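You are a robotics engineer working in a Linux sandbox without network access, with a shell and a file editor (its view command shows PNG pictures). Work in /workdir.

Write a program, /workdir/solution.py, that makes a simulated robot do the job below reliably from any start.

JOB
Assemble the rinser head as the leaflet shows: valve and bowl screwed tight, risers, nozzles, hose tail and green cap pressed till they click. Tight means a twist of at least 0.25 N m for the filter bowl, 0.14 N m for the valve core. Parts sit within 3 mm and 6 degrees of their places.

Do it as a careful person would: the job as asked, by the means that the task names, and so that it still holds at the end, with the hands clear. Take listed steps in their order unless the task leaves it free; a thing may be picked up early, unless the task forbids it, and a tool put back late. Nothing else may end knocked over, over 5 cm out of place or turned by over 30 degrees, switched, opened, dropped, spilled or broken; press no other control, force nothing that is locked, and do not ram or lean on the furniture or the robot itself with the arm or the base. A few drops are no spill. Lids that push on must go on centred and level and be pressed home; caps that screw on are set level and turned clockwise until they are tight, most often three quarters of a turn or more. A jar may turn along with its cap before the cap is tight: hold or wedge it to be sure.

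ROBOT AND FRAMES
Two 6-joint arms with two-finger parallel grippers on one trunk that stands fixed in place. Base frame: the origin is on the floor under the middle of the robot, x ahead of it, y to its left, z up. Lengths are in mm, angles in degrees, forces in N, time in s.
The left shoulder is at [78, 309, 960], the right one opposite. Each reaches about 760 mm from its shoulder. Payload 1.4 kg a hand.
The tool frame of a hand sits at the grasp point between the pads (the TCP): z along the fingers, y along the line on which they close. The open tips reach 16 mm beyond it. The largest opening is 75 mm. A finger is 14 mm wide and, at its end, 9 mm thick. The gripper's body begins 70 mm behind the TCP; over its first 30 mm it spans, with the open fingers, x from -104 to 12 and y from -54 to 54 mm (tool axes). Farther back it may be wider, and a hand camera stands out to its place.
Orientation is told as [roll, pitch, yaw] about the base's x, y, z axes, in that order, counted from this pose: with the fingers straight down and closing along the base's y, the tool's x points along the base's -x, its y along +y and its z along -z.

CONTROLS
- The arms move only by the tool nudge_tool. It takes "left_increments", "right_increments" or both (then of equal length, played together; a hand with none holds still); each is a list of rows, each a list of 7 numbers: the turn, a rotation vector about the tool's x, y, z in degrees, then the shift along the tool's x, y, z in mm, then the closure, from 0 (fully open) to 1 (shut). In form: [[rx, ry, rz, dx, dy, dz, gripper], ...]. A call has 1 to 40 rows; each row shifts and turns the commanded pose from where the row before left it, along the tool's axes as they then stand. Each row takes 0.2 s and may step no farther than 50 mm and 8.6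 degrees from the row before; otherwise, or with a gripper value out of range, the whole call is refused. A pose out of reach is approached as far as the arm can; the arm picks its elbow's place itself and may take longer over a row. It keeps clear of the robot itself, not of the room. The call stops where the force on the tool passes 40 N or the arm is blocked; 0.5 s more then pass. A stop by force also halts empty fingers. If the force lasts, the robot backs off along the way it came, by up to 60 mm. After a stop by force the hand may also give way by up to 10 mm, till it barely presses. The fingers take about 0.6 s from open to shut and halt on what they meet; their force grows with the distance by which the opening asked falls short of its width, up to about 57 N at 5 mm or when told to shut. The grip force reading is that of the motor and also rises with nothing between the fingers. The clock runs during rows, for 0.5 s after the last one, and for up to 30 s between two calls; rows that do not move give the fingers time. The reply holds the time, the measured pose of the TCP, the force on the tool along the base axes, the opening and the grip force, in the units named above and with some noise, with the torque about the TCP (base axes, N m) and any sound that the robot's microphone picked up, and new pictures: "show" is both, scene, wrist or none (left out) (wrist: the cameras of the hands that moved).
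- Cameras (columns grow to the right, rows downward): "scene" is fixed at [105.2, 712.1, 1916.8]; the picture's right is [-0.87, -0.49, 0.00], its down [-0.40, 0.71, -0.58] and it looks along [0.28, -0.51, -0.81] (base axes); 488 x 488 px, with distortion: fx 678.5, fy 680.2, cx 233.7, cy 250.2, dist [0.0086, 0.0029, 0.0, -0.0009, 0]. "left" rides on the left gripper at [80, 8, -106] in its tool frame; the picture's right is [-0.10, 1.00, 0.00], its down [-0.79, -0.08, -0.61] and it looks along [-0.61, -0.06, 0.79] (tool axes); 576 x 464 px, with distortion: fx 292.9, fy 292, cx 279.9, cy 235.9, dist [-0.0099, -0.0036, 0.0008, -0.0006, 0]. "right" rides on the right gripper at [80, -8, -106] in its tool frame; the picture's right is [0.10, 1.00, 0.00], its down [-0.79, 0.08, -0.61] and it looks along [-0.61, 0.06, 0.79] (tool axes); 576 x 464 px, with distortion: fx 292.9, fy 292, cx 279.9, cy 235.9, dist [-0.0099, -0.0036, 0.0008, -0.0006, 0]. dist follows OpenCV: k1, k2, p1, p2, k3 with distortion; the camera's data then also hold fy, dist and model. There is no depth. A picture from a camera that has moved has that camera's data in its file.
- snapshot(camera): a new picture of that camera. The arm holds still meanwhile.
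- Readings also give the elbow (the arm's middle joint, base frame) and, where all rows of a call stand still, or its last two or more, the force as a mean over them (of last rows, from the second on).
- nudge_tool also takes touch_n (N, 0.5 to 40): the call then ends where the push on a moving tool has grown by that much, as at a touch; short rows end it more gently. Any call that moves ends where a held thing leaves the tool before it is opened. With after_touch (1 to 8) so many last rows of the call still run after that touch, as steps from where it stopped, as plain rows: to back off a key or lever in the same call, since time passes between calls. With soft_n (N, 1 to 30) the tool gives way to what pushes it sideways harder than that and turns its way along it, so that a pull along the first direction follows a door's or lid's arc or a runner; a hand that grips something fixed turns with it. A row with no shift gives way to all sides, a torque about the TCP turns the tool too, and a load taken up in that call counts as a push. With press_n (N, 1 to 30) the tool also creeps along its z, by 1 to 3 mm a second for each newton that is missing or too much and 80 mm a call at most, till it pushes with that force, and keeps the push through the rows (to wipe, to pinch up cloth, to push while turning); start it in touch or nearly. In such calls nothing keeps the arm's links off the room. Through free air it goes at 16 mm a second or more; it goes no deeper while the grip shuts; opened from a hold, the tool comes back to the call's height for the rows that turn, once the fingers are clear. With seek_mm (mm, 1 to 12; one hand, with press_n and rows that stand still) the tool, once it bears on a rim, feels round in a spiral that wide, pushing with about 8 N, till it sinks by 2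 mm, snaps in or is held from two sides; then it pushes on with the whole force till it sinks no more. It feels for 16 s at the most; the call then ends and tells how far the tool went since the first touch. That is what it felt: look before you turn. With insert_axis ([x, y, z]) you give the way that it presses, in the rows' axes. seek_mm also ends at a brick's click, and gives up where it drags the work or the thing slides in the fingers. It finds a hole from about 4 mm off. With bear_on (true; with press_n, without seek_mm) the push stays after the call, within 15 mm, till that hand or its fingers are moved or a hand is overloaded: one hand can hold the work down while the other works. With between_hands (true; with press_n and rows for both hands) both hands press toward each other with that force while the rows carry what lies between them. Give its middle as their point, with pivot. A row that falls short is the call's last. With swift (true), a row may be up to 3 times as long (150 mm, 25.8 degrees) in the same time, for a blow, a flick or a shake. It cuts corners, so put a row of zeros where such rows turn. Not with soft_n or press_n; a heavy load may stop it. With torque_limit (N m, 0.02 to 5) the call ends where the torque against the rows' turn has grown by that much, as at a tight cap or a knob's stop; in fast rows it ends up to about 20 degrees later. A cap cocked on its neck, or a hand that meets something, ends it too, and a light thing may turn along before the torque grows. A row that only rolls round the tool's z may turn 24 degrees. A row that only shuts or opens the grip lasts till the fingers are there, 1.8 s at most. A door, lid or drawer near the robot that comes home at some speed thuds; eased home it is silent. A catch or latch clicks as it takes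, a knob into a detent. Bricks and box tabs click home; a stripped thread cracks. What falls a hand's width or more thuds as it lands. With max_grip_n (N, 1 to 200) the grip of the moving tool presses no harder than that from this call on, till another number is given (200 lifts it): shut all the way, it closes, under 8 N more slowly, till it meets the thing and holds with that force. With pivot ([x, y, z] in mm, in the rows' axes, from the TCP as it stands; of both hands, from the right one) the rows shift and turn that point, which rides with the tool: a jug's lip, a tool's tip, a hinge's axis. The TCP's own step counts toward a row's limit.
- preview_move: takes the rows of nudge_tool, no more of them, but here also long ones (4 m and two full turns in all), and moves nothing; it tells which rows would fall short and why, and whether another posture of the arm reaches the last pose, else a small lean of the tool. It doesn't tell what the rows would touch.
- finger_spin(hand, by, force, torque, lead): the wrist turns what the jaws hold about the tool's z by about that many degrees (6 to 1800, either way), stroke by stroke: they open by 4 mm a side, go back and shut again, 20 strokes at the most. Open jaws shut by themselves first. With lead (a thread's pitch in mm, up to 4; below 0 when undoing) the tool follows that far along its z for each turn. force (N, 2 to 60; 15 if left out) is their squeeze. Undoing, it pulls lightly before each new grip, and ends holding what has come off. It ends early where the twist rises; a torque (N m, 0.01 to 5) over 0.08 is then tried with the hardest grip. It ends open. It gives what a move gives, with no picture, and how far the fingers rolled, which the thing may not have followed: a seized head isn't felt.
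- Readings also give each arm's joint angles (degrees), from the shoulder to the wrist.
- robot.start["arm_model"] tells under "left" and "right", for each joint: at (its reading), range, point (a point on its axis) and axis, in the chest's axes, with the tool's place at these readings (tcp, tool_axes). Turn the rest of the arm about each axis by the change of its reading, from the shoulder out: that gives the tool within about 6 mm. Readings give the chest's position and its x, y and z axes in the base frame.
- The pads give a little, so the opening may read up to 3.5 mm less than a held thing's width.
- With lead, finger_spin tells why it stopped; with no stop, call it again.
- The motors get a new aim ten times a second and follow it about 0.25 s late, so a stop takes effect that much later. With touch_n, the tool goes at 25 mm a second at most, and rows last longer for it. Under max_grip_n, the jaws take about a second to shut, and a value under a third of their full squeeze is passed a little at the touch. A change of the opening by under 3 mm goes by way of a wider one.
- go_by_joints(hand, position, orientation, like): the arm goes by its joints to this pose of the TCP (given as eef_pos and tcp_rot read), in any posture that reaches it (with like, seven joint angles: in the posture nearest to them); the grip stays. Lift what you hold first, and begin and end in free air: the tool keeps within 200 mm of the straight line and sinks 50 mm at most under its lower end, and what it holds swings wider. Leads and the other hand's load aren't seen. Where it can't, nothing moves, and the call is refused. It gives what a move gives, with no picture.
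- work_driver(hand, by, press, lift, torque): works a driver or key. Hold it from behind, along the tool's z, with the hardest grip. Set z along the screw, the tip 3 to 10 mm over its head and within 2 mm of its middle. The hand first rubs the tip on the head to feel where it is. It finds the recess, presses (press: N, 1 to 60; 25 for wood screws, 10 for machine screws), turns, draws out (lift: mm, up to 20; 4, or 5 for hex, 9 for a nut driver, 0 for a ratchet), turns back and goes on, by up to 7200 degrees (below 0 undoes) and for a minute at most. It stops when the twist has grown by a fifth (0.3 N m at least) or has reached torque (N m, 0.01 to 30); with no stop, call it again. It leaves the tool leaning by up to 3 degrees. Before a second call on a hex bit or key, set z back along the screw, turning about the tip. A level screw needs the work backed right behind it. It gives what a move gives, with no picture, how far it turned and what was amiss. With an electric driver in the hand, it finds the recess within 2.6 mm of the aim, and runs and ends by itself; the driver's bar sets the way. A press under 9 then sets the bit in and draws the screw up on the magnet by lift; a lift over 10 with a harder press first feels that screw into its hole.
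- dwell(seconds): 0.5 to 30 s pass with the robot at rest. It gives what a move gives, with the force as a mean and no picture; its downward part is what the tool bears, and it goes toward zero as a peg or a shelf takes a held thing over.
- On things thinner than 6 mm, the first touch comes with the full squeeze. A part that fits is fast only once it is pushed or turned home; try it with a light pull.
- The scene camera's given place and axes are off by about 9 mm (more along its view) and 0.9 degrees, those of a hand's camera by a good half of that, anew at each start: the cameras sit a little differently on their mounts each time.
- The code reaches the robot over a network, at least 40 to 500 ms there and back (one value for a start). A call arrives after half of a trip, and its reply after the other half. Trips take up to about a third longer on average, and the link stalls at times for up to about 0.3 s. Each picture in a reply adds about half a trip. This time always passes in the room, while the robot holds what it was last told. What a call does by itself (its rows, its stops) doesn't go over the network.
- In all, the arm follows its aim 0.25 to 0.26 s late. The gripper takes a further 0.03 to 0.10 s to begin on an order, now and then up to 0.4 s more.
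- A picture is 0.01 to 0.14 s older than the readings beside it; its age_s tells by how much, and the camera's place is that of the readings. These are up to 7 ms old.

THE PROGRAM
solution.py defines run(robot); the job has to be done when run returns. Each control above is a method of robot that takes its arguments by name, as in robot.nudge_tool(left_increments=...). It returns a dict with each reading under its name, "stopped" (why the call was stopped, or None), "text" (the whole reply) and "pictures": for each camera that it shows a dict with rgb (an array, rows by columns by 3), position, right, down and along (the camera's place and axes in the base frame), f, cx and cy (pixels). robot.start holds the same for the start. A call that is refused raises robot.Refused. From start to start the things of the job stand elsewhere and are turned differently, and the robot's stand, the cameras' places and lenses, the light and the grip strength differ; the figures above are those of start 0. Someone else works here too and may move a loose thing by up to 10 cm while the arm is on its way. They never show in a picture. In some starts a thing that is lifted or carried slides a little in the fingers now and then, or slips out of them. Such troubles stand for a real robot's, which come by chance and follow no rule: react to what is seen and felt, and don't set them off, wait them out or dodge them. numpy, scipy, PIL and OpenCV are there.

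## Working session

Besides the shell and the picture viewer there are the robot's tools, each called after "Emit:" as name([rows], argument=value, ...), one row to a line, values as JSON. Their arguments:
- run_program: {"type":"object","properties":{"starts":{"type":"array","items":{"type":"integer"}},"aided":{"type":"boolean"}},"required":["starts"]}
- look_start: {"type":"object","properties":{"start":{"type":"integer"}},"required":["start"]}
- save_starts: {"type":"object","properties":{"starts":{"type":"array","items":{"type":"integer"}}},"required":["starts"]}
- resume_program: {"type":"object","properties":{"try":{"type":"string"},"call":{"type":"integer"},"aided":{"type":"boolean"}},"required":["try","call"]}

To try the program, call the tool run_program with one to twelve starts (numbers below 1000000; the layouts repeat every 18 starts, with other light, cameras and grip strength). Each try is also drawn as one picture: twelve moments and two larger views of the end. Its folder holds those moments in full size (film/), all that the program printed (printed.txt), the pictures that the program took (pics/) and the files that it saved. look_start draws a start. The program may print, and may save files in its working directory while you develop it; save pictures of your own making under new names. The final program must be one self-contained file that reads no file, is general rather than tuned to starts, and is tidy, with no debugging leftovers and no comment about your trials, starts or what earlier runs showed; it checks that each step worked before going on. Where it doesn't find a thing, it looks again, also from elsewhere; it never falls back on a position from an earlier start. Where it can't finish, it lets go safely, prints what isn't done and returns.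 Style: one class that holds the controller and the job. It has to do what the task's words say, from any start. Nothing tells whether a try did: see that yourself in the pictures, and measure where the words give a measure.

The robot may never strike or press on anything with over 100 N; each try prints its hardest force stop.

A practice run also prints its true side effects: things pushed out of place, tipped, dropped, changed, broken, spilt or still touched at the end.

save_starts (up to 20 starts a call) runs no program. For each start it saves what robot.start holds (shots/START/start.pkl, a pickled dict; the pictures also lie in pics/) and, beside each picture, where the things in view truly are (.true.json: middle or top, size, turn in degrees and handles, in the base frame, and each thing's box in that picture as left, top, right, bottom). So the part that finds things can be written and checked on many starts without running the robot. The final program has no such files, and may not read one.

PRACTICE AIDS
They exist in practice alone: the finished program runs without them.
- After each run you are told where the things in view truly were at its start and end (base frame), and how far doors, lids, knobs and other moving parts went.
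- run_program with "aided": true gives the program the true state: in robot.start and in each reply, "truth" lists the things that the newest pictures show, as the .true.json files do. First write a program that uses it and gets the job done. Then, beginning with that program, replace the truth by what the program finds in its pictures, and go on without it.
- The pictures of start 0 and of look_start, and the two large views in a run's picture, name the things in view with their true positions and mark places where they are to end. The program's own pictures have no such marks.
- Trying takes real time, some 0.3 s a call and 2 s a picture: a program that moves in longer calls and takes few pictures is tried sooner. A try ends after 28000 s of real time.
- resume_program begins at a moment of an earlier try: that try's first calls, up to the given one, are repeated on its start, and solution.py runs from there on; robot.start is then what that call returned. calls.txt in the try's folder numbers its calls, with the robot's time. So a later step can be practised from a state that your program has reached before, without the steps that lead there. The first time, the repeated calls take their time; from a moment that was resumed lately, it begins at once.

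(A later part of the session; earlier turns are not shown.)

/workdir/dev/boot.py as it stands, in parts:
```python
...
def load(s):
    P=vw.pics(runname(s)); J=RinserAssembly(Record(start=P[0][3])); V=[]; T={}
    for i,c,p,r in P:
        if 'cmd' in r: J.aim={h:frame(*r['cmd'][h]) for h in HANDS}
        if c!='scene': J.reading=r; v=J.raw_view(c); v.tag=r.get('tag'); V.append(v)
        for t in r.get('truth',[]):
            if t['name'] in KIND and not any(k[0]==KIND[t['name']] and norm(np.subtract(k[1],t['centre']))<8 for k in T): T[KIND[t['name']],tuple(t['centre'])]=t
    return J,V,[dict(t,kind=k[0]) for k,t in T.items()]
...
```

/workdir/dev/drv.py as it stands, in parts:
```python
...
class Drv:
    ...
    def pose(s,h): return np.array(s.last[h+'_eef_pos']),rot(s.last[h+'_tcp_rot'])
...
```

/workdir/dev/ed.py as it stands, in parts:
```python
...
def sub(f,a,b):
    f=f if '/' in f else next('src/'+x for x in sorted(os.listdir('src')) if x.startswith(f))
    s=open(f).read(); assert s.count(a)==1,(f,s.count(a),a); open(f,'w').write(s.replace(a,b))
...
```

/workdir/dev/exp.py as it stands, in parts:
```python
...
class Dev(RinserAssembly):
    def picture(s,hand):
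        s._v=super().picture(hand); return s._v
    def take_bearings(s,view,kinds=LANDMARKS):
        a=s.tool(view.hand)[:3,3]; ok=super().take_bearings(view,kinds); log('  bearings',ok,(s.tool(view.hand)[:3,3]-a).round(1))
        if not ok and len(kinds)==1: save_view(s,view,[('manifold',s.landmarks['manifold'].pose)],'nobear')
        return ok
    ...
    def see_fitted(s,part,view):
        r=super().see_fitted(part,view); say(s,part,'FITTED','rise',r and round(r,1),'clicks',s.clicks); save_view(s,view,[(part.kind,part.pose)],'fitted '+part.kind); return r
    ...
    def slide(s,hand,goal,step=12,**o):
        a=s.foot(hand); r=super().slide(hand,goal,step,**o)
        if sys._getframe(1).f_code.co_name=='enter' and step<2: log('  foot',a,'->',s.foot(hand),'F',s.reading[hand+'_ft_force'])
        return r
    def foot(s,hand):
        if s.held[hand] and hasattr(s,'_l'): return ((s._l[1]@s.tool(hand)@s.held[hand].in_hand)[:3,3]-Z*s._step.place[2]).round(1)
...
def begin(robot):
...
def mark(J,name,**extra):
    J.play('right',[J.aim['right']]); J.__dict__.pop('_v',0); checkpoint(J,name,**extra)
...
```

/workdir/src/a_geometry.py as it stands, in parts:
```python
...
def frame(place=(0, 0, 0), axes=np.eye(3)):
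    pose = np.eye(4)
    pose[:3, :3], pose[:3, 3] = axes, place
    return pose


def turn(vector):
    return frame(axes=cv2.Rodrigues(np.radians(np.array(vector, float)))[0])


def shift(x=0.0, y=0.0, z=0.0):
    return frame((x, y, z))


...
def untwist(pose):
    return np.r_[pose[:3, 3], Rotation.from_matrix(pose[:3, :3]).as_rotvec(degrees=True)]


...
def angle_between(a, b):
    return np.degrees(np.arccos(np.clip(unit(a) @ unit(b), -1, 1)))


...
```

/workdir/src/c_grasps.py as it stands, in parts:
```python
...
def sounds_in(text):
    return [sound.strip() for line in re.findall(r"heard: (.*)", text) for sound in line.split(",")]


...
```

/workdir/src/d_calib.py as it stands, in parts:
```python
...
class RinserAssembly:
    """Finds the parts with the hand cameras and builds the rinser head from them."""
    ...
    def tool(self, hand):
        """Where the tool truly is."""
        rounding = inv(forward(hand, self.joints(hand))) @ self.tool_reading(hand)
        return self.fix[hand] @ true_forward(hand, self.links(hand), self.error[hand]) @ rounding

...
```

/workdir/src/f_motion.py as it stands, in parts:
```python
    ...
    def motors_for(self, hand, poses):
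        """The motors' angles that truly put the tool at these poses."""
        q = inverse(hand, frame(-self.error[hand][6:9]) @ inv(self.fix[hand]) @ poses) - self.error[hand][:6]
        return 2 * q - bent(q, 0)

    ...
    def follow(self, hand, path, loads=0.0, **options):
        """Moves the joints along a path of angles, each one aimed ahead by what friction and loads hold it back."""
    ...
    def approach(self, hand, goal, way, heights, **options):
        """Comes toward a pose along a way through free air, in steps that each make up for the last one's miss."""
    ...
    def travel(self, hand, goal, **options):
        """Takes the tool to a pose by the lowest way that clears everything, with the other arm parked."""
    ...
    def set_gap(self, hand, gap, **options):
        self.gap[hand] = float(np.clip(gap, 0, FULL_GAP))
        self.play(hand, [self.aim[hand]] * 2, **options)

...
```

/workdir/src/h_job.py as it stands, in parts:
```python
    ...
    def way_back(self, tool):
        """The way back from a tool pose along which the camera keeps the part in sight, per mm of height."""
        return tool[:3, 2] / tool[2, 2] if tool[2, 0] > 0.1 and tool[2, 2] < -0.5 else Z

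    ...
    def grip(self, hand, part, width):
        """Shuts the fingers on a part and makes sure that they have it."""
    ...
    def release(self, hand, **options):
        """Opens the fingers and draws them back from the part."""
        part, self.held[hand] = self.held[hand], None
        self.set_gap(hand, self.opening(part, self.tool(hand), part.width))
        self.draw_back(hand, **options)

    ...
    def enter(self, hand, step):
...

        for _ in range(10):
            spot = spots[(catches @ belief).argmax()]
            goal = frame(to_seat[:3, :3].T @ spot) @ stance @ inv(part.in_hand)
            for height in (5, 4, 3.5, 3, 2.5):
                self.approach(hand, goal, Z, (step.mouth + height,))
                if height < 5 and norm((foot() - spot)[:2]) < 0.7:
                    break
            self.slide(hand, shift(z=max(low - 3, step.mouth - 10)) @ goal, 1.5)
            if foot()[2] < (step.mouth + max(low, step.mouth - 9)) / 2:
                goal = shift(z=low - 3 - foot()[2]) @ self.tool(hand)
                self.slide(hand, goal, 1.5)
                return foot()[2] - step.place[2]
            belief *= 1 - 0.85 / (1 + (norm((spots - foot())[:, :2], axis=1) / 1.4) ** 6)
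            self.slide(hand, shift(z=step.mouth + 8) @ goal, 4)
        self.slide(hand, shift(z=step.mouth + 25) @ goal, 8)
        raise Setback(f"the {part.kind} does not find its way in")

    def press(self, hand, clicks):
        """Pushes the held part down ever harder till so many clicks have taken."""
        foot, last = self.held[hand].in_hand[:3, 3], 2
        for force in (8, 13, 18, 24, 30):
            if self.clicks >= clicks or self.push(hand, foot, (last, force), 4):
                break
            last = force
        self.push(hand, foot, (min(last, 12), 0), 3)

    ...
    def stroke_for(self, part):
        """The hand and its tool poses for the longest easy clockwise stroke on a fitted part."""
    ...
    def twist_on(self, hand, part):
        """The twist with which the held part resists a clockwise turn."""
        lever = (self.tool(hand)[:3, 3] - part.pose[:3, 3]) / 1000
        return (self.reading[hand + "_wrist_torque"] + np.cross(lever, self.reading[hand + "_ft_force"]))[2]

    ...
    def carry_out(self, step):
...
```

```bash
cd /workdir; cat src/c_vision.py
```

```text
# ---------------------------------------------------------------- pictures

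def project(view, points):
    """Pixels of points given in the camera's frame."""
    depth = np.maximum(points[..., 2], 1.0)
    x, y = points[..., 0] / depth, points[..., 1] / depth
    k1, k2, p1, p2, k3 = view.dist
    r2 = np.minimum(x * x + y * y, 3.0)
    scale = 1 + r2 * (k1 + r2 * (k2 + r2 * k3))
    u = x * scale + 2 * p1 * x * y + p2 * (r2 + 2 * x * x)
    v = y * scale + 2 * p2 * x * y + p1 * (r2 + 2 * y * y)
    return np.stack([u, v], -1) * view.focal + view.centre


def pixels_of(view, points):
    return project(view, apply(inv(view.eye), points))


def sample(image, pixels, how=cv2.INTER_LINEAR):
    """The image's values at an array of pixels; zero outside it."""
    flat = np.clip(pixels.reshape(-1, 2), -9, 9999).astype(np.float32)
    grid = np.resize(flat, (len(flat) // 1024 + 1, min(len(flat) + 1, 1024), 2))
    values = cv2.remap(image, grid, None, how).reshape(-1, *image.shape[2:])
    return values[:len(flat)].reshape(pixels.shape[:-1] + image.shape[2:]).astype(np.float32)


def is_clear(view, pixels):
    return sample(view.clear, pixels, cv2.INTER_NEAREST) > 0


def share_of(view, colour, pixels):
    return sample(view.colours[colour], pixels) / 255


def clear_of_gripper(view, mount, margin=7):
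    """1 where the picture shows the room, 0 where it shows the hand."""
    mask = np.zeros(view.rgb.shape[:2], np.uint8)
    mask[3:-3, 3:-3] = 1
    for side in (1, -1):
        corners = (np.vstack([FINGER_OUTER, FINGER_INNER[::-1]]) + Y * view.gap / 2) * [1, side, 1]
        polygon = np.round(project(view, apply(inv(mount), corners))).astype(np.int32)
        cv2.fillPoly(mask, [polygon], 0)
        cv2.polylines(mask, [polygon], True, 0, 2 * margin)
    mask[int(project(view, apply(inv(mount), FINGER_OUTER[2]))[1]):] = 0
    return mask


def inland_at(inland, points):
    """How far points lie inside the table's edge, from the map of that."""
    return sample(inland, (points[..., :2] - BENCH[0] + 40) / 4)


def over_bench(view, inland):
    """1 where the picture shows the bench or something with the bench behind it."""
    rows, columns = np.mgrid[:view.rgb.shape[0], :view.rgb.shape[1]].astype(np.float32)
    rays = np.dstack([(columns - view.centre[0]) / view.focal[0], (rows - view.centre[1]) / view.focal[1],
                      np.ones_like(rows)]) @ view.eye[:3, :3].T
    hits = view.eye[:2, 3] + rays[..., :2] * (view.eye[2, 3] - TABLE) / np.maximum(-rays[..., 2:], 1e-3)
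    inside = ((hits > BENCH[0]) & (hits < BENCH[1])).all(-1)
    return view.clear * (inside if inland is None else inside & (inland_at(inland, hits) > 0)).astype(np.uint8)


def cloth_colour(view):
    """Log colour of the table cloth, which tells the picture's exposure and cast; None if too little shows."""
    xs, ys = (np.arange(low, high, 6.0) for low, high in BENCH.T)
    pixels = pixels_of(view, np.stack(np.meshgrid(xs, ys, TABLE), -1).reshape(-1, 3))
    logs = np.log(sample(view.rgb, pixels[is_clear(view, pixels)]) + 4)
    if len(logs) < 60:
        return None
    logs = logs[logs[:, 1] < logs[:, [0, 2]].mean(1)]
    if len(logs) < 30:
        return None
    centre = np.median(logs[logs.sum(1) <= np.median(logs.sum(1))], 0)
    for _ in range(4):
        weight = np.exp(-((logs - centre) ** 2).sum(1) / 0.2)
        centre = weight @ logs / weight.sum()
    return centre


def colour_features(rgb, cloth):
    red, green, blue = np.moveaxis(np.log(rgb + np.float32(4)) - cloth, -1, 0)
    return np.stack([red - green, blue - green, (red + green + blue) / 3], -1).astype(np.float32)


LOOKS_LIKE = {("white", "steel"): 0.35, ("steel", "white"): 0.3, ("glass", "black"): 0.7, ("black", "glass"): 0.45,
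              ("blue", "navy"): 0.8, ("brass", "brown"): 0.4, ("yellow", "brass"): 0.4}


def colour_shares(rgb, cloth):
    """For each named colour, a picture of how likely each pixel shows it, from 0 to 255."""
    features = colour_features(rgb, cloth)
    likelihood = np.zeros((len(COLOUR),) + rgb.shape[:2], np.float32)
    for name, weight, mean, (a, b, c, d, e, f) in PALETTE:
        whiten = np.float32([[a, b, c], [0, d, e], [0, 0, f]])
        apart = cv2.transform(features, np.c_[whiten, -whiten @ mean].astype(np.float32))
        likelihood[COLOUR[name]] += weight * a * d * f / (1 + cv2.transform(apart * apart, np.ones((1, 3))) / 9) ** 6
    shares = likelihood / (likelihood.sum(0) + 1e-3)
    for (name, other), part in LOOKS_LIKE.items():
        shares[COLOUR[name]] += part * likelihood[COLOUR[other]] / (likelihood.sum(0) + 1e-3)
    shares[COLOUR["white"], rgb.min(-1) > 225] = 1
    return (255 * np.minimum(shares, 1)).astype(np.uint8)


def normals_of(view, pose, points, tangents):
    """Pixels of edge points on a body at that pose in the camera's frame, and the edges' normals there."""
    pixels = project(view, apply(pose, points))
    along = unit(project(view, apply(pose, points + 0.05 * tangents)) - pixels)
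    return pixels, along[:, ::-1] * [-1, 1]


def strongest(response, offsets, reach):
    """Offset and height of the best peak in each row, with a liking for near ones."""
    index = np.clip((response / (1 + (offsets / reach) ** 2 / 2)).argmax(1), 1, len(offsets) - 2)
    before, peak, after = (response[np.arange(len(index)), index + k] for k in (-1, 0, 1))
    fraction = np.clip(0.5 * (before - after) / np.minimum(before - 2 * peak + after, -1e-6), -1, 1)
    offset = offsets[index] + fraction * (offsets[1] - offsets[0])
    return offset, peak * (np.abs(offset) < reach)


def contrast_edges(view, pixels, normals, reach):
    """How far along each normal the picture's sharpest step lies, and a weight from 0 to 1."""
    offsets = np.arange(-reach - 1.5, reach + 1.6, 0.5)
    lines = pixels[:, None] + offsets[:, None] * normals[:, None]
    aside = 0.8 * normals[:, None, ::-1] * [-1, 1]
    colours = sum(sample(view.rgb, lines + k * aside, cv2.INTER_CUBIC) for k in (-1, 0, 1)) / 3
    offset, step = strongest(norm(colours[:, 2:] - colours[:, :-2], axis=-1), offsets[1:-1], reach)
    return offset, np.clip((step - 4) / (0.1 * colours.mean((1, 2)) + 6), 0, 1)


def colour_edges(view, pixels, outward, colours, reach):
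    """How far along each normal the expected colour ends, and a weight from 0 to 1."""
    offsets = np.arange(-reach - 4, reach + 4.1)
    share = np.zeros((len(pixels), len(offsets)))
    for colour in np.unique(colours):
        mine = colours == colour
        share[mine] = share_of(view, colour, pixels[mine, None] + offsets[:, None] * outward[mine, None])
    total = np.cumsum(share, 1)
    step = (total[:, 2:-4] - total[:, :-6] + share[:, :-6] - total[:, 6:] + total[:, 3:-3]) / 3
    offset, step = strongest(step, offsets[3:-3], reach)
    return offset, np.clip(2 * step - 0.4, 0, 1)


def fit_shape(shape, views, pose_of, doubt, reaches, screens=()):
    """Fits a shape to the edges in the views.

    pose_of(x) is its pose for the parameters x, whose doubt is a covariance or a list of spreads. Each reach,
    in pixels, is one round of looking for edges. Screens are other things that may hide it. Where there are
    several views, each may slip a little. The result holds the pose, the parameters with their information
    matrix, and how many edge points were looked for and how many matched.
    """
    count = len(doubt)
    prior = np.eye(count + 2 * len(views)) * (0.5 if len(views) > 1 else 1e4)
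    prior[:count, :count] = inv(doubt if np.ndim(doubt) == 2 else np.diag(np.square(doubt)))
    x, information, matched, sought = np.zeros(len(prior)), prior, 0, 0
    for reach in reaches:
        pose, moves = slopes_of(lambda change: pose_of(x[:count] + change).ravel(), count)
        pose, rows = pose.reshape(4, 4), []
        for index, view in enumerate(views):
            to_camera, slip = inv(view.eye), slice(count + 2 * index, count + 2 * index + 2)
            points, tangents, inward, colours = outline(shape, apply(inv(pose), view.eye[:3, 3]))
            pixels, normals = normals_of(view, to_camera @ pose, points, tangents)
            keep = is_clear(view, pixels) & ~screened(screens, apply(pose, points), view)
            if keep.sum() < 4:
                continue
            points, inward, colours, pixels, normals = (a[keep] for a in (points, inward, colours, pixels, normals))
            inside = project(view, apply(to_camera @ pose, points + 0.05 * inward)) - pixels
            normals = normals * np.where((inside * normals).sum(1) > 0, -1, 1)[:, None]
            if reach > 3:
                offset, weight = colour_edges(view, pixels + x[slip], normals, colours, reach)
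            else:
                offset, weight = contrast_edges(view, pixels + x[slip], normals, reach)
            slopes = np.zeros((len(points), len(x)))
            for k in range(count):
                moved = project(view, apply(to_camera @ (pose + 0.01 * moves[:, k].reshape(4, 4)), points))
                slopes[:, k] = ((moved - pixels) * normals).sum(1) / 0.01
            slopes[:, slip] = normals
            rows.append((slopes, offset, weight))
        if not rows:
            break
        slopes, offsets, weights = map(np.concatenate, zip(*rows))
        change = np.zeros(len(x))
        for scale in (reach, reach / 2, reach / 3, reach / 4, reach / 4):
            trust = weights / (1 + ((slopes @ change - offsets) / scale) ** 2) / max(reach / 2, 0.8) ** 2
            information = slopes.T @ (slopes * trust[:, None]) + prior
            change = np.linalg.solve(information, slopes.T @ (trust * offsets) - prior @ x)
        x = x + change
        matched, sought = (weights * (np.abs(slopes @ change - offsets) < 0.8)).sum(), len(offsets)
    return Record(pose=pose_of(x[:count]), x=x[:count], doubt=inv(information)[:count, :count],
                  matched=matched, sought=sought, quality=matched / max(sought, 10))


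def screened(things, points, view):
    """Which of the points one of the things hides from the view."""
    hidden, eye = np.zeros(len(points), bool), view.eye[:3, 3]
    rays = unit(eye - points)
    for thing in things:
        offset = middle_of(thing) - points
        along = np.maximum((offset * rays).sum(1), 0)
        near = ~hidden & (norm(offset - along[:, None] * rays, axis=1) < SIZE[thing.kind])
        if near.any():
            local = inv(thing.pose)
            steps = np.maximum(along[near, None] + np.arange(-SIZE[thing.kind], SIZE[thing.kind], 4), 2)
            probes = apply(local, points[near, None] + rays[near, None] * steps[..., None])
            hidden[near] = distance_to(SHAPES[thing.kind], probes).min(1) < 0.5
    return hidden


def colour_match(kind, poses, views, screens=()):
    """How well the views' colours suit a part at each of the poses, which differ in their place only.

    Returns the net area that matches, in square mm a view, and the area that shows.
    """
    skin, net, area = SKIN[kind], np.zeros(len(poses)), 0.0
    pose = poses[len(poses) // 2]
    for view in views:
        eye = apply(inv(pose), view.eye[:3, 3])
        facing = (skin.normals * unit(eye - skin.points)).sum(1)
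        shown = np.flatnonzero(facing > 0)
        shown = shown[~hidden_by(SHAPES[kind], skin.points[shown], eye, (2, 6, 12, 22))]
        shown = shown[~screened(screens, apply(pose, skin.points[shown]), view)]
        pixels = pixels_of(view, skin.points[shown] @ pose[:3, :3].T + poses[:, None, :3, 3])
        share = np.zeros(pixels.shape[:2])
        for colour in np.unique(skin.colours[shown]):
            mine = skin.colours[shown] == colour
            share[:, mine] = share_of(view, colour, pixels[:, mine])
        weight = sample(view.bench, pixels, cv2.INTER_NEAREST) * facing[shown]
        net += ((np.minimum(1.4 * share, 1) - 0.45) * weight).sum(1) / 0.55 / len(views)
        area += weight[len(poses) // 2].sum() / len(views)
    return net, area


def edge_field(rgb):
    """At each pixel, the edge's normal at twice its angle, with a length from 0 to 1 by the edge's strength."""
    smooth = cv2.GaussianBlur(np.sqrt(rgb, dtype=np.float32), (0, 0), 0.8)
    across, down = cv2.Sobel(smooth, cv2.CV_32F, 1, 0), cv2.Sobel(smooth, cv2.CV_32F, 0, 1)
    field = np.dstack([(across ** 2 - down ** 2).sum(-1), (2 * across * down).sum(-1)])
    return cv2.GaussianBlur(field / (norm(field, axis=-1, keepdims=True) + 12), (0, 0), 0.7).astype(np.float16)


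def edge_match(kind, poses, views, screens=()):
    """How well the views' edges suit a part at each of the poses, which differ in their place only; 1 at best."""
    pose, total, count = poses[len(poses) // 2], np.zeros(len(poses)), 20
    for view in views:
        points, tangents = outline(SHAPES[kind], apply(inv(pose), view.eye[:3, 3]))[:2]
        shown = ~screened(screens, apply(pose, points), view)
        across, down = normals_of(view, inv(view.eye) @ pose, points[shown], tangents[shown])[1].T
        pixels = pixels_of(view, points[shown] @ pose[:3, :3].T + poses[:, None, :3, 3])
        field, clear = sample(view.edges.astype(np.float32), pixels), is_clear(view, pixels)
        total += ((field[..., 0] * (across ** 2 - down ** 2) + field[..., 1] * 2 * across * down) * clear).sum(1)
        count += clear.sum(1)
    return total / count


def match_map(kind, rows, views, screens=()):
    """How well edges and colours suit a part at each pose in some rows of poses, each row turned in one way."""
    def match(poses):
        net, area = colour_match(kind, poses, views, screens)
        return edge_match(kind, poses, views, screens) + (0.12 if kind in SHINY else 0.5) * net / (area + 15)

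    return np.array([match(poses) for poses in rows])


def rated(kind, fit, views, screens=()):
    """Adds to a part's fit a score from its edges and colours, which is 2 at best."""
    net, area = colour_match(kind, fit.pose[None], views, screens)
    colour = net[0] / (area + 15) - 2 * colour_spill(kind, fit.pose, views)
    fit.net, fit.score = net[0], fit.quality + (max(colour, fit.quality - 0.7) if kind in SHINY else colour)
    return fit


def whole(view):
    """The view with all of its clear part counted as bench."""
    return Record(**{**vars(view), "bench": view.clear})


def silhouette(kind, pose, view, corner, size, zoom=4):
    """How much of each pixel in a window of the view a part covers."""
    mask = np.zeros((size * zoom,) * 2, np.uint8)
    for solid in (s for s in SHAPES[kind] if s.half[2] > 0):
        pixels = (pixels_of(view, apply(pose, hull_of(solid))) - corner + 0.5) * zoom - 0.5
        cv2.fillConvexPoly(mask, cv2.convexHull(np.round(np.clip(pixels, -2e3, 4e3) * 8).astype(np.int32)), 255, shift=3)
    return cv2.resize(mask, (size, size), interpolation=cv2.INTER_AREA) / 255


def colour_spill(kind, pose, views):
    """How much of a narrow band round a part's outline shows the part's colour, from 0 to 1."""
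    spilt, band = 0.0, 1.0
    for view in views:
        middle = apply(pose, Z * HEIGHT[kind] / 2)
        scale = view.focal[0] / max(apply(inv(view.eye), middle)[2], 60)
        half = int(1.4 * scale * (SIZE[kind] + 6))
        corner = np.round(pixels_of(view, middle)) - half
        outside = silhouette(kind, pose, view, corner, 2 * half) < 0.2
        near = outside & (cv2.distanceTransform(outside.astype(np.uint8), cv2.DIST_L2, 3) < 1 + 3 * scale)
        pixels = corner + np.argwhere(near)[:, ::-1]
        weight = sample(view.bench, pixels, cv2.INTER_NEAREST)
        spilt, band = spilt + weight @ share_of(view, COLOUR[KEY_COLOUR[kind]], pixels), band + weight.sum()
    return spilt / band


def jet_shown(pose, views):
    """Whether a nozzle's dark hole shows where it should: up to 0.7 if it does, down to -0.3 if not."""
    total = 0.0
    for view in views:
        top = pose @ shift(z=HEIGHT["nozzle"])
        hole = pixels_of(view, apply(top, np.vstack([ring(8) * radius for radius in (0, 0.7, 1.4)])))
        if angle_between(view.eye[:3, 3] - top[:3, 3], top[:3, 2]) < 65 and is_clear(view, hole).all():
            face = np.median(sample(view.rgb, pixels_of(view, apply(top, 3.2 * ring(12))))[:, :2].sum(1))
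            darkness = 1 - sample(view.rgb, hole)[:, :2].sum(1).min() / max(face, 1)
            total += np.clip(darkness * norm(view.eye[:3, 3] - top[:3, 3]) / 65, 0, 1) - 0.3
    return total / len(views)


def fit_mount(views, mount):
    """Where the camera truly sits on the hand, from the edges of the fingers; with its information matrix."""
    gradients = []
    for view in views:
        smooth = cv2.GaussianBlur(np.sqrt(view.rgb, dtype=np.float32).mean(-1), (0, 0), 1.2)
        gradients.append(np.dstack([cv2.Sobel(smooth, cv2.CV_32F, 1, 0), cv2.Sobel(smooth, cv2.CV_32F, 0, 1)]))
    first = views[0]
    points, tangents = finger_edges(np.mean([view.gap for view in views]))
    normals = normals_of(first, inv(mount), points, tangents)[1]
    best = np.zeros(3)
    for step, count in ((1.5, 8), (0.5, 3)):
        tries = best + step * np.array(list(itertools.product(range(-count, count + 1), repeat=3)))
        pixels = project(first, apply(inv(mount), points) - tries[:, None])
        score = sum(np.minimum(np.abs((sample(g, pixels) * normals).sum(-1)), 1.5).sum(1) for g in gradients)
        best = tries[score.argmax()]
    x, spread = np.r_[best, 0, 0, 0], np.array([4, 4, 4, 0.3, 0.3, 0.3])
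    for reach in (3, 2, 2, 1.5):
        pixels = project(first, apply(inv(mount @ twist(x)), points))
        offsets, weights = np.stack([contrast_edges(view, pixels, normals, reach) for view in views], 1)
        edges = pixels + offsets[..., None] * normals
        weights = np.sqrt(weights * (pixels[:, 1] < 330) / len(views))

        def misses(values):
            miss = ((project(first, apply(inv(mount @ twist(values)), points)) - edges) * normals).sum(-1)
            return np.r_[(weights * miss / np.hypot(0.5, miss * 2 / reach)).ravel(), values / spread]

        fit = least_squares(misses, x)
        x = fit.x
    return x, fit.jac.T @ fit.jac


def plan_view(view, colour, height, cell):
    """A colour's share, and where the view tells it, laid out on a level plane over the bench."""
    xs, ys = (np.arange(low - 40, high + 40, cell) for low, high in BENCH.T)
    grid = np.stack(np.meshgrid(xs, ys, height), -1)[:, :, 0]
    pixels = pixels_of(view, grid)
    clear = is_clear(view, pixels)
    return grid, share_of(view, COLOUR[colour], pixels) * clear, clear


def search_flat(kind, view, near=None, cell=4.0):
    """The level poses of a large flat thing that suit the view best, near a given pose or anywhere."""
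    shape = SHAPES[kind]
    top = shape[0].middle[2] + shape[0].half[2]
    planes = {}
    for colour in {solid.colour for solid in shape}:
        grid, share, clear = plan_view(view, colour, TABLE + top, cell)
        planes[colour] = (share - 0.5 * clear if colour == shape[0].colour else share).astype(np.float32)
    half = int(norm(shape[0].half[:2]) / cell) + 3
    span = np.arange(-half, half + 1) * cell
    patch = np.stack(np.meshgrid(span, span, 0.0), -1)[:, :, 0]
    yaws = np.arange(0, 360, 4) if near is None else heading(near[:, 0]) + np.arange(-9, 10, 3)
    allowed = True if near is None else norm(grid[..., :2] - near[:2, 3], axis=-1) < 50
    best, found = 0.2 if near is not None else 0.4, []
    for yaw in yaws:
        local, score = apply(turn(-Z * yaw), patch), 0
        for colour, plane in planes.items():
            if colour == shape[0].colour:
                kernel = (np.abs(local[..., :2]) < shape[0].half[:2]).all(-1)
            else:
                kernel = sum(3 * np.exp(-norm(local[..., :2] - s.middle[:2], axis=-1) ** 2 / 500)
                             for s in shape if s.colour == colour)
            score = score + cv2.filter2D(plane, -1, kernel.astype(np.float32), borderType=cv2.BORDER_CONSTANT)
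        score = score * allowed / (2 * shape[0].half[0] * shape[0].half[1] / cell ** 2)
        if score.max() > best:
            best, found = score.max(), [planar(*grid.reshape(-1, 3)[score.argmax(), :2], TABLE, yaw)]
    return found if near is not None else found + [pose @ turn(Z * 180) for pose in found]


def marks_shown(kind, view, pose):
    """How many of a landmark's ports or holes lie in the clear part of the view."""
    return is_clear(view, pixels_of(view, apply(pose, [solid.middle for solid in SHAPES[kind][1:]]))).sum()
```

```bash
cd /workdir; cat dev/ed.py; rm -f cache/ck/*
python3 - <<'EOF'
exec(open('/workdir/dev/ed.py').read())
sub('h_job','''            self.slide(hand, shift(z=max(low - 3, step.mouth - 10)) @ goal, 1.5)
''','''            self.slide(hand, shift(z=max(low - 3, step.mouth - 10)) @ goal, 1.5)
            if step.kind in ("nozzle", "cap"):
                clicks = self.clicks + 1
                self.press(hand, clicks, 18)
                if self.clicks >= clicks:
                    return 0
''')
sub('h_job','''    def press(self, hand, clicks):''','''    def press(self, hand, clicks, most=30):''')
sub('h_job','''            if self.clicks >= clicks or self.push(hand, foot, (last, force), 4):''','''            if self.clicks >= clicks or force > most or self.push(hand, foot, (last, force), 4):''')
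EOF
cat > dev/exp_now.py <<'EOF'
def tighten(s,part):
    mark(s,'entered')
    hand,grasp,tools=s.stroke_for(part); log('STROKE',hand,len(tools)*6,'lean',angle_between(-tools[0][:3,2],Z).round(),grasp.pose[:3,3])
    s.gap[hand]=grasp.width+16; s.travel(hand,frame(s.way_back(tools[0])*55)@tools[0],show='wrist'); s.take_bearings(s.picture(hand),['manifold'])
    s.approach(hand,tools[0],s.way_back(tools[0]),(30,12,0)); pitch={'bowl':1.5,'core':1}[part.kind]; total=0; drop=0; tight=False
    for k in range(16):
        P=shift(z=-drop)@tools
        if k: mark(s,f'stroke {k}'); s.follow(hand,s.motors_for(hand,P[::-3])); s.approach(hand,P[0],Z,(0,))
        s.grip(hand,part,grasp.width); tip=part.in_hand[:3,3]; Q=s.motors_for(hand,P); tw=[]; n=0
        per=8 if total<700 else 2
        for i in range(1,len(Q),per):
            q=Q[i:i+per]; s.follow(hand,q,s.load(hand,tip,4),**({'show':'wrist'} if i+per>=len(Q) else {})); tw.append(s.twist_on(hand,part)); n=i+len(q)-1
            if tw[-1]>0.25 or sounds_in(s.reading['text']): tight=True; break
        total+=6*n; drop=pitch*total/360
        say(s,part,f'stroke {k} total {total}','twist',np.round(100*np.array(tw)).astype(int),'off',(s.tool(hand)-P[n])[:3,3].round(1),s.reading[hand+'_finger_gap'])
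        if tight: break
        s.push(hand,tip,(4,0),1); s.held[hand]=None; s.set_gap(hand,grasp.width+16)
    T=s.tool(hand); c=part.pose[:3,3]
    for a in range(3,70,3):
        g=frame(c)@turn(-Z*a)@frame(-c)@T; s.follow(hand,s.motors_for(hand,g[None]),s.load(hand,tip,4),show='wrist'); M=tru(s,'manifold',c)
        say(s,part,f'a {a}','turned %.1f'%-untwist(s.tool(hand)@inv(T))[5],'twist %.2f'%s.twist_on(hand,part),M and M['yaw'],sounds_in(s.reading['text']) or '')
        if START in(3,4) and s.twist_on(hand,part)>.5: break
    s.push(hand,tip,(4,0),2); part.seat=part.seat-Z*drop; part.pose=shift(z=-drop)@part.pose; s.release(hand,show='wrist'); s.see_fitted(part,s.picture(hand)); part.fast=True
Dev.tighten=tighten
_push=Dev.push
def push(s,hand,point,forces,rows=3,**o):
    deep=sys._getframe(1).f_code.co_name=='press'
    r=RinserAssembly.push(s,hand,point,forces,rows,**({'show':'wrist'} if deep else {}))
    if deep: say(s,s.held[hand],f'push {forces[1]}',s.foot(hand),'F',s.reading[hand+'_ft_force'],'clicks',s.clicks)
    return r
Dev.push=push
def experiment(robot):
    J=begin(robot)
    steps={0:[10],3:[10],4:[7,8,9],8:[7,8,9],13:range(7),16:range(7)}[START]
    for i in steps:
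        J.carry_out(LEAFLET[i]); mark(J,f'step {i}')
EOF
```

```text
import os; os.chdir('/workdir')
def sub(f,a,b):
    f=f if '/' in f else next('src/'+x for x in sorted(os.listdir('src')) if x.startswith(f))
    s=open(f).read(); assert s.count(a)==1,(f,s.count(a),a); open(f,'w').write(s.replace(a,b))
def between(f,a,b,new):
    f=f if '/' in f else next('src/'+x for x in sorted(os.listdir('src')) if x.startswith(f))
    s=open(f).read(); i=s.index(a); j=s.index(b,i+1) if b else len(s); open(f,'w').write(s[:i]+new+s[j:])
```

Emit:
run_program(starts=[0,3,4,8,13,16], aided=true)

```text
start 0: the program ran to its end; ended at 315 s after 168 calls; force stops 0; side effects: none; picture: runs/013_start0/film.png
truly, at the start (base frame, mm): rinser manifold middle [489.0, -247.0, 760.0], turned 141.0 degrees; bowl seal middle [490.0, 140.0, 759.0], turned -90.0 degrees; filter cartridge middle [517.0, 373.0, 770.0], turned 96.0 degrees; spray bar middle [560.0, 182.0, 762.0], turned -90.0 degrees; filter bowl middle [645.0, -52.0, 772.0], turned 45.0 degrees; hose tail middle [454.0, 352.0, 763.0], turned 88.0 degrees; valve core middle [564.0, 11.0, 769.0], turned 35.0 degrees; valve cap middle [648.0, 102.0, 750.0], turned 176.0 degrees; riser pipe middle [566.0, 58.0, 779.0], turned -80.0 degrees; riser pipe middle [442.0, -35.0, 770.0], turned -158.0 degrees; spray nozzle middle [441.0, 73.0, 762.0], turned -9.0 degrees; spray nozzle middle [613.0, 185.0, 753.0], turned -125.0 degrees; spray nozzle middle [473.0, -81.0, 753.0], turned -157.0 degrees; spray nozzle middle [380.0, -82.0, 753.0], turned -130.0 degrees; rinser parts board middle [490.0, 140.0, 753.0], turned -90.0 degrees
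truly, at the end (base frame, mm): rinser manifold middle [489.0, -247.0, 760.0], turned 141.0 degrees; bowl seal middle [490.0, 140.0, 759.0], turned -90.0 degrees; filter cartridge middle [517.0, 373.0, 770.0], turned 96.0 degrees; spray bar middle [560.0, 182.0, 762.0], turned -90.0 degrees; filter bowl middle [645.0, -52.0, 772.0], turned 45.0 degrees; hose tail middle [454.0, 352.0, 763.0], turned 88.0 degrees; valve core middle [528.0, -234.0, 776.0], turned -174.0 degrees; valve cap middle [648.0, 102.0, 750.0], turned 176.0 degrees; riser pipe middle [566.0, 58.0, 779.0], turned -78.0 degrees; riser pipe middle [442.0, -35.0, 770.0], turned -158.0 degrees; spray nozzle middle [441.0, 73.0, 762.0], turned -9.0 degrees; spray nozzle middle [613.0, 185.0, 753.0], turned -125.0 degrees; spray nozzle middle [473.0, -81.0, 753.0], turned -157.0 degrees; spray nozzle middle [380.0, -82.0, 753.0], turned -130.0 degrees; rinser parts board middle [490.0, 140.0, 753.0], turned -90.0 degrees; large printing plate middle [856.0, -475.0, 740.0], turned -90.0 degrees

start 3: the program ran to its end; ended at 300 s after 145 calls; force stops 0; side effects: none; picture: runs/013_start3/film.png
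truly, at the start (base frame, mm): rinser manifold middle [432.0, -364.0, 760.0], turned -101.0 degrees; bowl seal middle [490.0, 90.0, 759.0], turned -90.0 degrees; filter cartridge middle [587.0, -228.0, 770.0], turned -119.0 degrees; spray bar middle [664.0, 156.0, 753.0], turned 88.0 degrees; filter bowl middle [564.0, 49.0, 781.0], turned -113.0 degrees; hose tail middle [607.0, -83.0, 763.0], turned -56.0 degrees; valve core middle [399.0, -79.0, 760.0], turned -143.0 degrees; valve cap middle [439.0, -152.0, 750.0], turned -104.0 degrees; riser pipe middle [496.0, 288.0, 770.0], turned 14.0 degrees; riser pipe middle [626.0, -30.0, 770.0], turned 156.0 degrees; spray nozzle middle [415.0, 305.0, 753.0], turned -73.0 degrees; spray nozzle middle [475.0, -78.0, 753.0], turned -114.0 degrees; spray nozzle middle [407.0, 263.0, 753.0], turned 14.0 degrees; spray nozzle middle [533.0, 172.0, 762.0], turned -5.0 degrees; rinser parts board middle [490.0, 90.0, 753.0], turned -90.0 degrees
truly, at the end (base frame, mm): rinser manifold middle [432.0, -363.0, 760.0], turned -101.0 degrees; bowl seal middle [489.0, 90.0, 759.0], turned -90.0 degrees; filter cartridge middle [587.0, -228.0, 770.0], turned -119.0 degrees; spray bar middle [664.0, 156.0, 753.0], turned 88.0 degrees; filter bowl middle [563.0, 49.0, 781.0], turned -113.0 degrees; hose tail middle [607.0, -83.0, 763.0], turned -56.0 degrees; valve core middle [402.0, -335.0, 776.0], turned -53.0 degrees; valve cap middle [439.0, -152.0, 750.0], turned -104.0 degrees; riser pipe middle [496.0, 288.0, 770.0], turned 14.0 degrees; riser pipe middle [626.0, -30.0, 770.0], turned 156.0 degrees; spray nozzle middle [415.0, 305.0, 753.0], turned -73.0 degrees; spray nozzle middle [475.0, -78.0, 753.0], turned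 -114.0 degrees; spray nozzle middle [407.0, 263.0, 753.0], turned 14.0 degrees; spray nozzle middle [533.0, 172.0, 762.0], turned -5.0 degrees; rinser parts board middle [489.0, 90.0, 753.0], turned -90.0 degrees

start 4: the program ran to its end; ended at 421 s after 175 calls; force stops 0; side effects: none; picture: runs/013_start4/film.png
truly, at the start (base frame, mm): rinser manifold middle [496.0, -275.0, 760.0], turned -92.0 degrees; bowl seal middle [490.0, 90.0, 759.0], turned -90.0 degrees; filter cartridge middle [469.0, -84.0, 770.0], turned -96.0 degrees; spray bar middle [560.0, 132.0, 762.0], turned -90.0 degrees; filter bowl middle [579.0, -20.0, 781.0], turned -145.0 degrees; hose tail middle [380.0, -210.0, 763.0], turned 102.0 degrees; valve core middle [609.0, -178.0, 760.0], turned 126.0 degrees; valve cap middle [507.0, -25.0, 759.0], turned 172.0 degrees; riser pipe middle [372.0, -41.0, 770.0], turned 176.0 degrees; riser pipe middle [471.0, 301.0, 770.0], turned 100.0 degrees; spray nozzle middle [522.0, 221.0, 762.0], turned 124.0 degrees; spray nozzle middle [605.0, 81.0, 753.0], turned 69.0 degrees; spray nozzle middle [444.0, -10.0, 762.0], turned -29.0 degrees; spray nozzle middle [473.0, 265.0, 753.0], turned -172.0 degrees; rinser parts board middle [490.0, 90.0, 753.0], turned -90.0 degrees
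truly, at the end (base frame, mm): rinser manifold middle [496.0, -275.0, 760.0], turned -92.0 degrees; bowl seal middle [459.0, -341.0, 766.0], turned 49.0 degrees; filter cartridge middle [458.0, -341.0, 794.0], turned -138.0 degrees; spray bar middle [562.0, 132.0, 762.0], turned -90.0 degrees; filter bowl middle [459.0, -341.0, 800.0], turned 164.0 degrees; hose tail middle [380.0, -210.0, 763.0], turned 102.0 degrees; valve core middle [609.0, -178.0, 760.0], turned 126.0 degrees; valve cap middle [509.0, -25.0, 759.0], turned 172.0 degrees; riser pipe middle [372.0, -41.0, 770.0], turned 176.0 degrees; riser pipe middle [471.0, 301.0, 770.0], turned 100.0 degrees; spray nozzle middle [523.0, 221.0, 762.0], turned 124.0 degrees; spray nozzle middle [606.0, 81.0, 753.0], turned 69.0 degrees; spray nozzle middle [446.0, -10.0, 762.0], turned -29.0 degrees; spray nozzle middle [473.0, 265.0, 753.0], turned -172.0 degrees

start 8: the program ran to its end; ended at 531 s after 216 calls; force stops 0; side effects: none; picture: runs/013_start8/film.png
truly, at the start (base frame, mm): rinser manifold middle [548.0, -301.0, 760.0], turned -173.0 degrees; bowl seal middle [490.0, 40.0, 759.0], turned -90.0 degrees; filter cartridge middle [371.0, 228.0, 770.0], turned 127.0 degrees; spray bar middle [522.0, 211.0, 753.0], turned 0.0 degrees; filter bowl middle [470.0, -58.0, 781.0], turned -82.0 degrees; hose tail middle [373.0, -242.0, 763.0], turned 150.0 degrees; valve core middle [633.0, -72.0, 760.0], turned 133.0 degrees; valve cap middle [377.0, -183.0, 750.0], turned -161.0 degrees; riser pipe middle [623.0, 152.0, 770.0], turned -29.0 degrees; riser pipe middle [633.0, -21.0, 770.0], turned -54.0 degrees; spray nozzle middle [523.0, -28.0, 762.0], turned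 74.0 degrees; spray nozzle middle [374.0, 6.0, 753.0], turned -51.0 degrees; spray nozzle middle [556.0, 143.0, 762.0], turned -122.0 degrees; spray nozzle middle [486.0, 146.0, 762.0], turned 154.0 degrees; rinser parts board middle [490.0, 40.0, 753.0], turned -90.0 degrees
truly, at the end (base frame, mm): rinser manifold middle [505.0, -358.0, 760.0], turned 140.0 degrees; bowl seal middle [476.0, -288.0, 766.0], turned 54.0 degrees; filter cartridge middle [475.0, -287.0, 794.0], turned -120.0 degrees; spray bar middle [522.0, 211.0, 753.0], turned 0.0 degrees; filter bowl middle [475.0, -288.0, 800.0], turned 140.0 degrees; hose tail middle [373.0, -242.0, 763.0], turned 150.0 degrees; valve core middle [633.0, -72.0, 760.0], turned 133.0 degrees; valve cap middle [377.0, -183.0, 750.0], turned -161.0 degrees; riser pipe middle [623.0, 152.0, 770.0], turned -29.0 degrees; riser pipe middle [633.0, -21.0, 770.0], turned -54.0 degrees; spray nozzle middle [523.0, -28.0, 762.0], turned 74.0 degrees; spray nozzle middle [374.0, 6.0, 753.0], turned -51.0 degrees; spray nozzle middle [556.0, 143.0, 762.0], turned -122.0 degrees; spray nozzle middle [486.0, 146.0, 762.0], turned 154.0 degrees; rinser parts board middle [490.0, 40.0, 753.0], turned -90.0 degrees

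start 13: the program ran to its end; ended at 1031 s after 409 calls; force stops 0; side effects: rn jet2 on the floor; picture: runs/013_start13/film.png
truly, at the start (base frame, mm): rinser manifold middle [474.0, -157.0, 760.0], turned -11.0 degrees; bowl seal middle [490.0, 190.0, 759.0], turned -90.0 degrees; filter cartridge middle [643.0, -63.0, 770.0], turned 131.0 degrees; spray bar middle [560.0, 232.0, 762.0], turned -90.0 degrees; filter bowl middle [643.0, 200.0, 772.0], turned -130.0 degrees; hose tail middle [480.0, 396.0, 763.0], turned -7.0 degrees; valve core middle [613.0, 78.0, 760.0], turned 152.0 degrees; valve cap middle [430.0, -12.0, 750.0], turned -77.0 degrees; riser pipe middle [599.0, 1.0, 770.0], turned -22.0 degrees; riser pipe middle [495.0, -7.0, 770.0], turned 119.0 degrees; spray nozzle middle [535.0, 109.0, 762.0], turned 90.0 degrees; spray nozzle middle [473.0, 303.0, 762.0], turned -72.0 degrees; spray nozzle middle [554.0, 367.0, 753.0], turned -127.0 degrees; spray nozzle middle [610.0, 301.0, 753.0], turned -16.0 degrees; rinser parts board middle [490.0, 190.0, 753.0], turned -90.0 degrees
truly, at the end (base frame, mm): rinser manifold middle [475.0, -157.0, 760.0], turned -11.0 degrees; bowl seal middle [490.0, 190.0, 759.0], turned -90.0 degrees; filter cartridge middle [643.0, -63.0, 770.0], turned 131.0 degrees; spray bar middle [480.0, -64.0, 793.0], turned 33.0 degrees; filter bowl middle [643.0, 200.0, 772.0], turned -130.0 degrees; hose tail middle [480.0, 396.0, 763.0], turned -7.0 degrees; valve core middle [613.0, 78.0, 760.0], turned 152.0 degrees; valve cap middle [428.0, -13.0, 750.0], turned -77.0 degrees; riser pipe middle [542.0, -124.0, 783.0], turned -24.0 degrees; riser pipe middle [428.0, -98.0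, 784.0], turned 168.0 degrees; spray nozzle middle [466.0, -73.0, 819.0], turned 118.0 degrees; spray nozzle middle [506.0, -47.0, 803.0], turned -46.0 degrees; spray nozzle middle [280.0, -121.0, 9.0], turned 121.0 degrees; spray nozzle middle [427.0, -99.0, 837.0], turned -30.0 degrees; rinser parts board middle [490.0, 190.0, 753.0], turned -90.0 degrees
EXC

start 16: the program ran to its end; ended at 1031 s after 439 calls; force stops 0; side effects: none; picture: runs/013_start16/film.png
truly, at the start (base frame, mm): rinser manifold middle [516.0, -320.0, 760.0], turned -94.0 degrees; bowl seal middle [513.0, 56.0, 759.0], turned -94.0 degrees; filter cartridge middle [524.0, -134.0, 770.0], turned 49.0 degrees; spray bar middle [585.0, 93.0, 762.0], turned -94.0 degrees; filter bowl middle [683.0, 124.0, 772.0], turned 87.0 degrees; hose tail middle [530.0, 183.0, 772.0], turned 115.0 degrees; valve core middle [621.0, -134.0, 760.0], turned -12.0 degrees; valve cap middle [671.0, 28.0, 750.0], turned -65.0 degrees; riser pipe middle [435.0, 281.0, 770.0], turned 134.0 degrees; riser pipe middle [504.0, 293.0, 770.0], turned 127.0 degrees; spray nozzle middle [572.0, -75.0, 762.0], turned 92.0 degrees; spray nozzle middle [481.0, -53.0, 762.0], turned 134.0 degrees; spray nozzle middle [491.0, 253.0, 753.0], turned 132.0 degrees; spray nozzle middle [645.0, -214.0, 753.0], turned -92.0 degrees; rinser parts board middle [513.0, 56.0, 753.0], turned -94.0 degrees
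truly, at the end (base frame, mm): rinser manifold middle [516.0, -320.0, 760.0], turned -94.0 degrees; bowl seal middle [514.0, 57.0, 759.0], turned -94.0 degrees; filter cartridge middle [524.0, -134.0, 770.0], turned 49.0 degrees; spray bar middle [565.0, -324.0, 820.0], turned 84.0 degrees; filter bowl middle [683.0, 124.0, 772.0], turned 87.0 degrees; hose tail middle [532.0, 184.0, 772.0], turned 115.0 degrees; valve core middle [621.0, -134.0, 760.0], turned -12.0 degrees; valve cap middle [671.0, 28.0, 750.0], turned -65.0 degrees; riser pipe middle [566.0, -262.0, 783.0], turned 73.0 degrees; riser pipe middle [558.0, -383.0, 782.0], turned 70.0 degrees; spray nozzle middle [566.0, -351.0, 838.0], turned 105.0 degrees; spray nozzle middle [571.0, -302.0, 842.0], turned 152.0 degrees; spray nozzle middle [575.0, -252.0, 844.0], turned -160.0 degrees; spray nozzle middle [561.0, -400.0, 830.0], turned 30.0 degrees; large printing plate middle [906.0, -575.0, 740.0], turned -90.0 degrees
EXC
```

```bash
cd /workdir; for s in 0 3; do echo == $s; grep -v "bearings True" runs/013_start$s/log.txt | grep -v CHECKP | sed -n '/STROKE/,$p' | cut -c1-200 | sed 's/err \[[^]]*\] tilt [^ ]* //' | awk '!/## a /|| NR%2==0'; done
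```

```text
== 0
STROKE right 240 lean 0.0 [ 0.  0. 30.]
  ## stroke 0 total 234 core yaw 130.0 [-21.5 -35.4  -4.6] twist [8 5 2 7 4] off [ 0.6 -1.2 -2.7] 23.4
  ## stroke 1 total 468 core yaw -102.0 [-21.5 -35.4  -5.6] twist [5 6 5 3 3] off [ 1.6  1.2 -1.4] 23.4
  ## stroke 2 total 702 core yaw 24.0 [-21.5 -35.4  -6.6] twist [5 5 6 5 4] off [ 1.1  1.  -2.1] 24.0
  ## stroke 3 total 936 core yaw 149.0 [-21.5 -35.4  -7.6] twist [3 5 5 3 2 6 6 1 5 4 9 7 4 4 5 3 7 4 4 4] off [-0.1 -1.1 -4.2] 23.3
  ## stroke 4 total 1170 core yaw -83.0 [-21.5 -35.4  -8.6] twist [ 2  3  5  3  1  2  4  2  6  2  3  6 -2  1  2  3  2  1  4  2] off [ 1.   0.4 -2.6] 23.3
  ## stroke 5 total 1266 core yaw -174.0 [-22.1 -34.6  -8.6] twist [ 8  4  3  6  6 10 23 46] off [ 0.8  0.6 -2.5] 23.3
  ## a 3 core yaw -174.0 [-22.1 -34.6  -8.6] turned 0.2 twist 0.44 141.0 
  ## a 9 core yaw -174.0 [-22.1 -34.6  -8.6] turned 6.1 twist 0.39 141.0 
  ## a 15 core yaw -174.0 [-22.1 -34.6  -8.6] turned 12.4 twist 0.37 141.0 
  ## a 21 core yaw -174.0 [-22.1 -34.6  -8.6] turned 17.2 twist 0.60 141.0 
  ## a 27 core yaw -174.0 [-22.1 -34.6  -8.6] turned 23.5 twist 0.53 141.0 
  ## a 33 core yaw -174.0 [-22.1 -34.6  -8.6] turned 30.7 twist 0.33 141.0 
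  ## a 39 core yaw -174.0 [-22.1 -34.6  -8.6] turned 36.0 twist 0.40 141.0 
  ## a 45 core yaw -174.0 [-22.1 -34.6  -8.6] turned 40.7 twist 0.60 141.0 
  ## a 51 core yaw -174.0 [-22.1 -34.6  -8.6] turned 47.8 twist 0.46 141.0 
  ## a 57 core yaw -174.0 [-22.1 -34.6  -8.6] turned 55.0 twist 0.27 141.0 
  ## a 63 core yaw -174.0 [-22.1 -34.6  -8.6] turned 59.8 twist 0.47 141.0 
  ## a 69 core yaw -174.0 [-22.1 -34.6  -8.6] turned 65.1 twist 0.59 141.0 
  ## FITTED core yaw -174.0 [-22.1 -34.6  -8.6] rise 3.1 clicks 0
cpu 52 rss 271
== 3
STROKE right 246 lean 0.0 [ 0.  0. 30.]
  ## stroke 0 total 240 core yaw -114.0 [-21.8 -34.8  -4.6] twist [4 5 5 3 3] off [-2.4 -2.8 -1.5] 23.2
  ## stroke 1 total 480 core yaw 6.0 [-21.8 -34.8  -5.6] twist [4 4 3 2 4] off [-1.8 -2.2 -0.6] 23.3
  ## stroke 2 total 720 core yaw 126.0 [-21.8 -34.8  -6.6] twist [6 7 4 6 3] off [-1.6 -1.4 -1.2] 23.5
  ## stroke 3 total 960 core yaw -114.0 [-21.8 -34.8  -7.6] twist [-1  1  6  1  6  5  7  8  6  7  5  8  1  6  5  5  4  8  5  6] off [-2.1 -2.  -0.8] 23.3
  ## stroke 4 total 1200 core yaw 5.0 [-21.8 -34.8  -8.6] twist [5 5 6 2 5 8 5 3 2 4 3 7 4 7 1 4 5 2 7 1] off [-1.6 -1.  -1.6] 23.4
  ## stroke 5 total 1260 core yaw -52.0 [-21.8 -34.8  -8.6] twist [ 3  3 10 18 28] off [-0.4  0.6 -0.8] 23.6
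  ## a 3 core yaw -53.0 [-21.8 -34.8  -8.6] turned 1.3 twist 0.25 -101.0 
  ## a 9 core yaw -53.0 [-21.8 -34.8  -8.6] turned 7.0 twist 0.32 -101.0 
  ## a 15 core yaw -53.0 [-21.8 -34.8  -8.6] turned 11.7 twist 0.52 -101.0 
  ## FITTED core yaw -53.0 [-21.8 -34.8  -8.6] rise -0.6 clicks 0
cpu 46 rss 270
```

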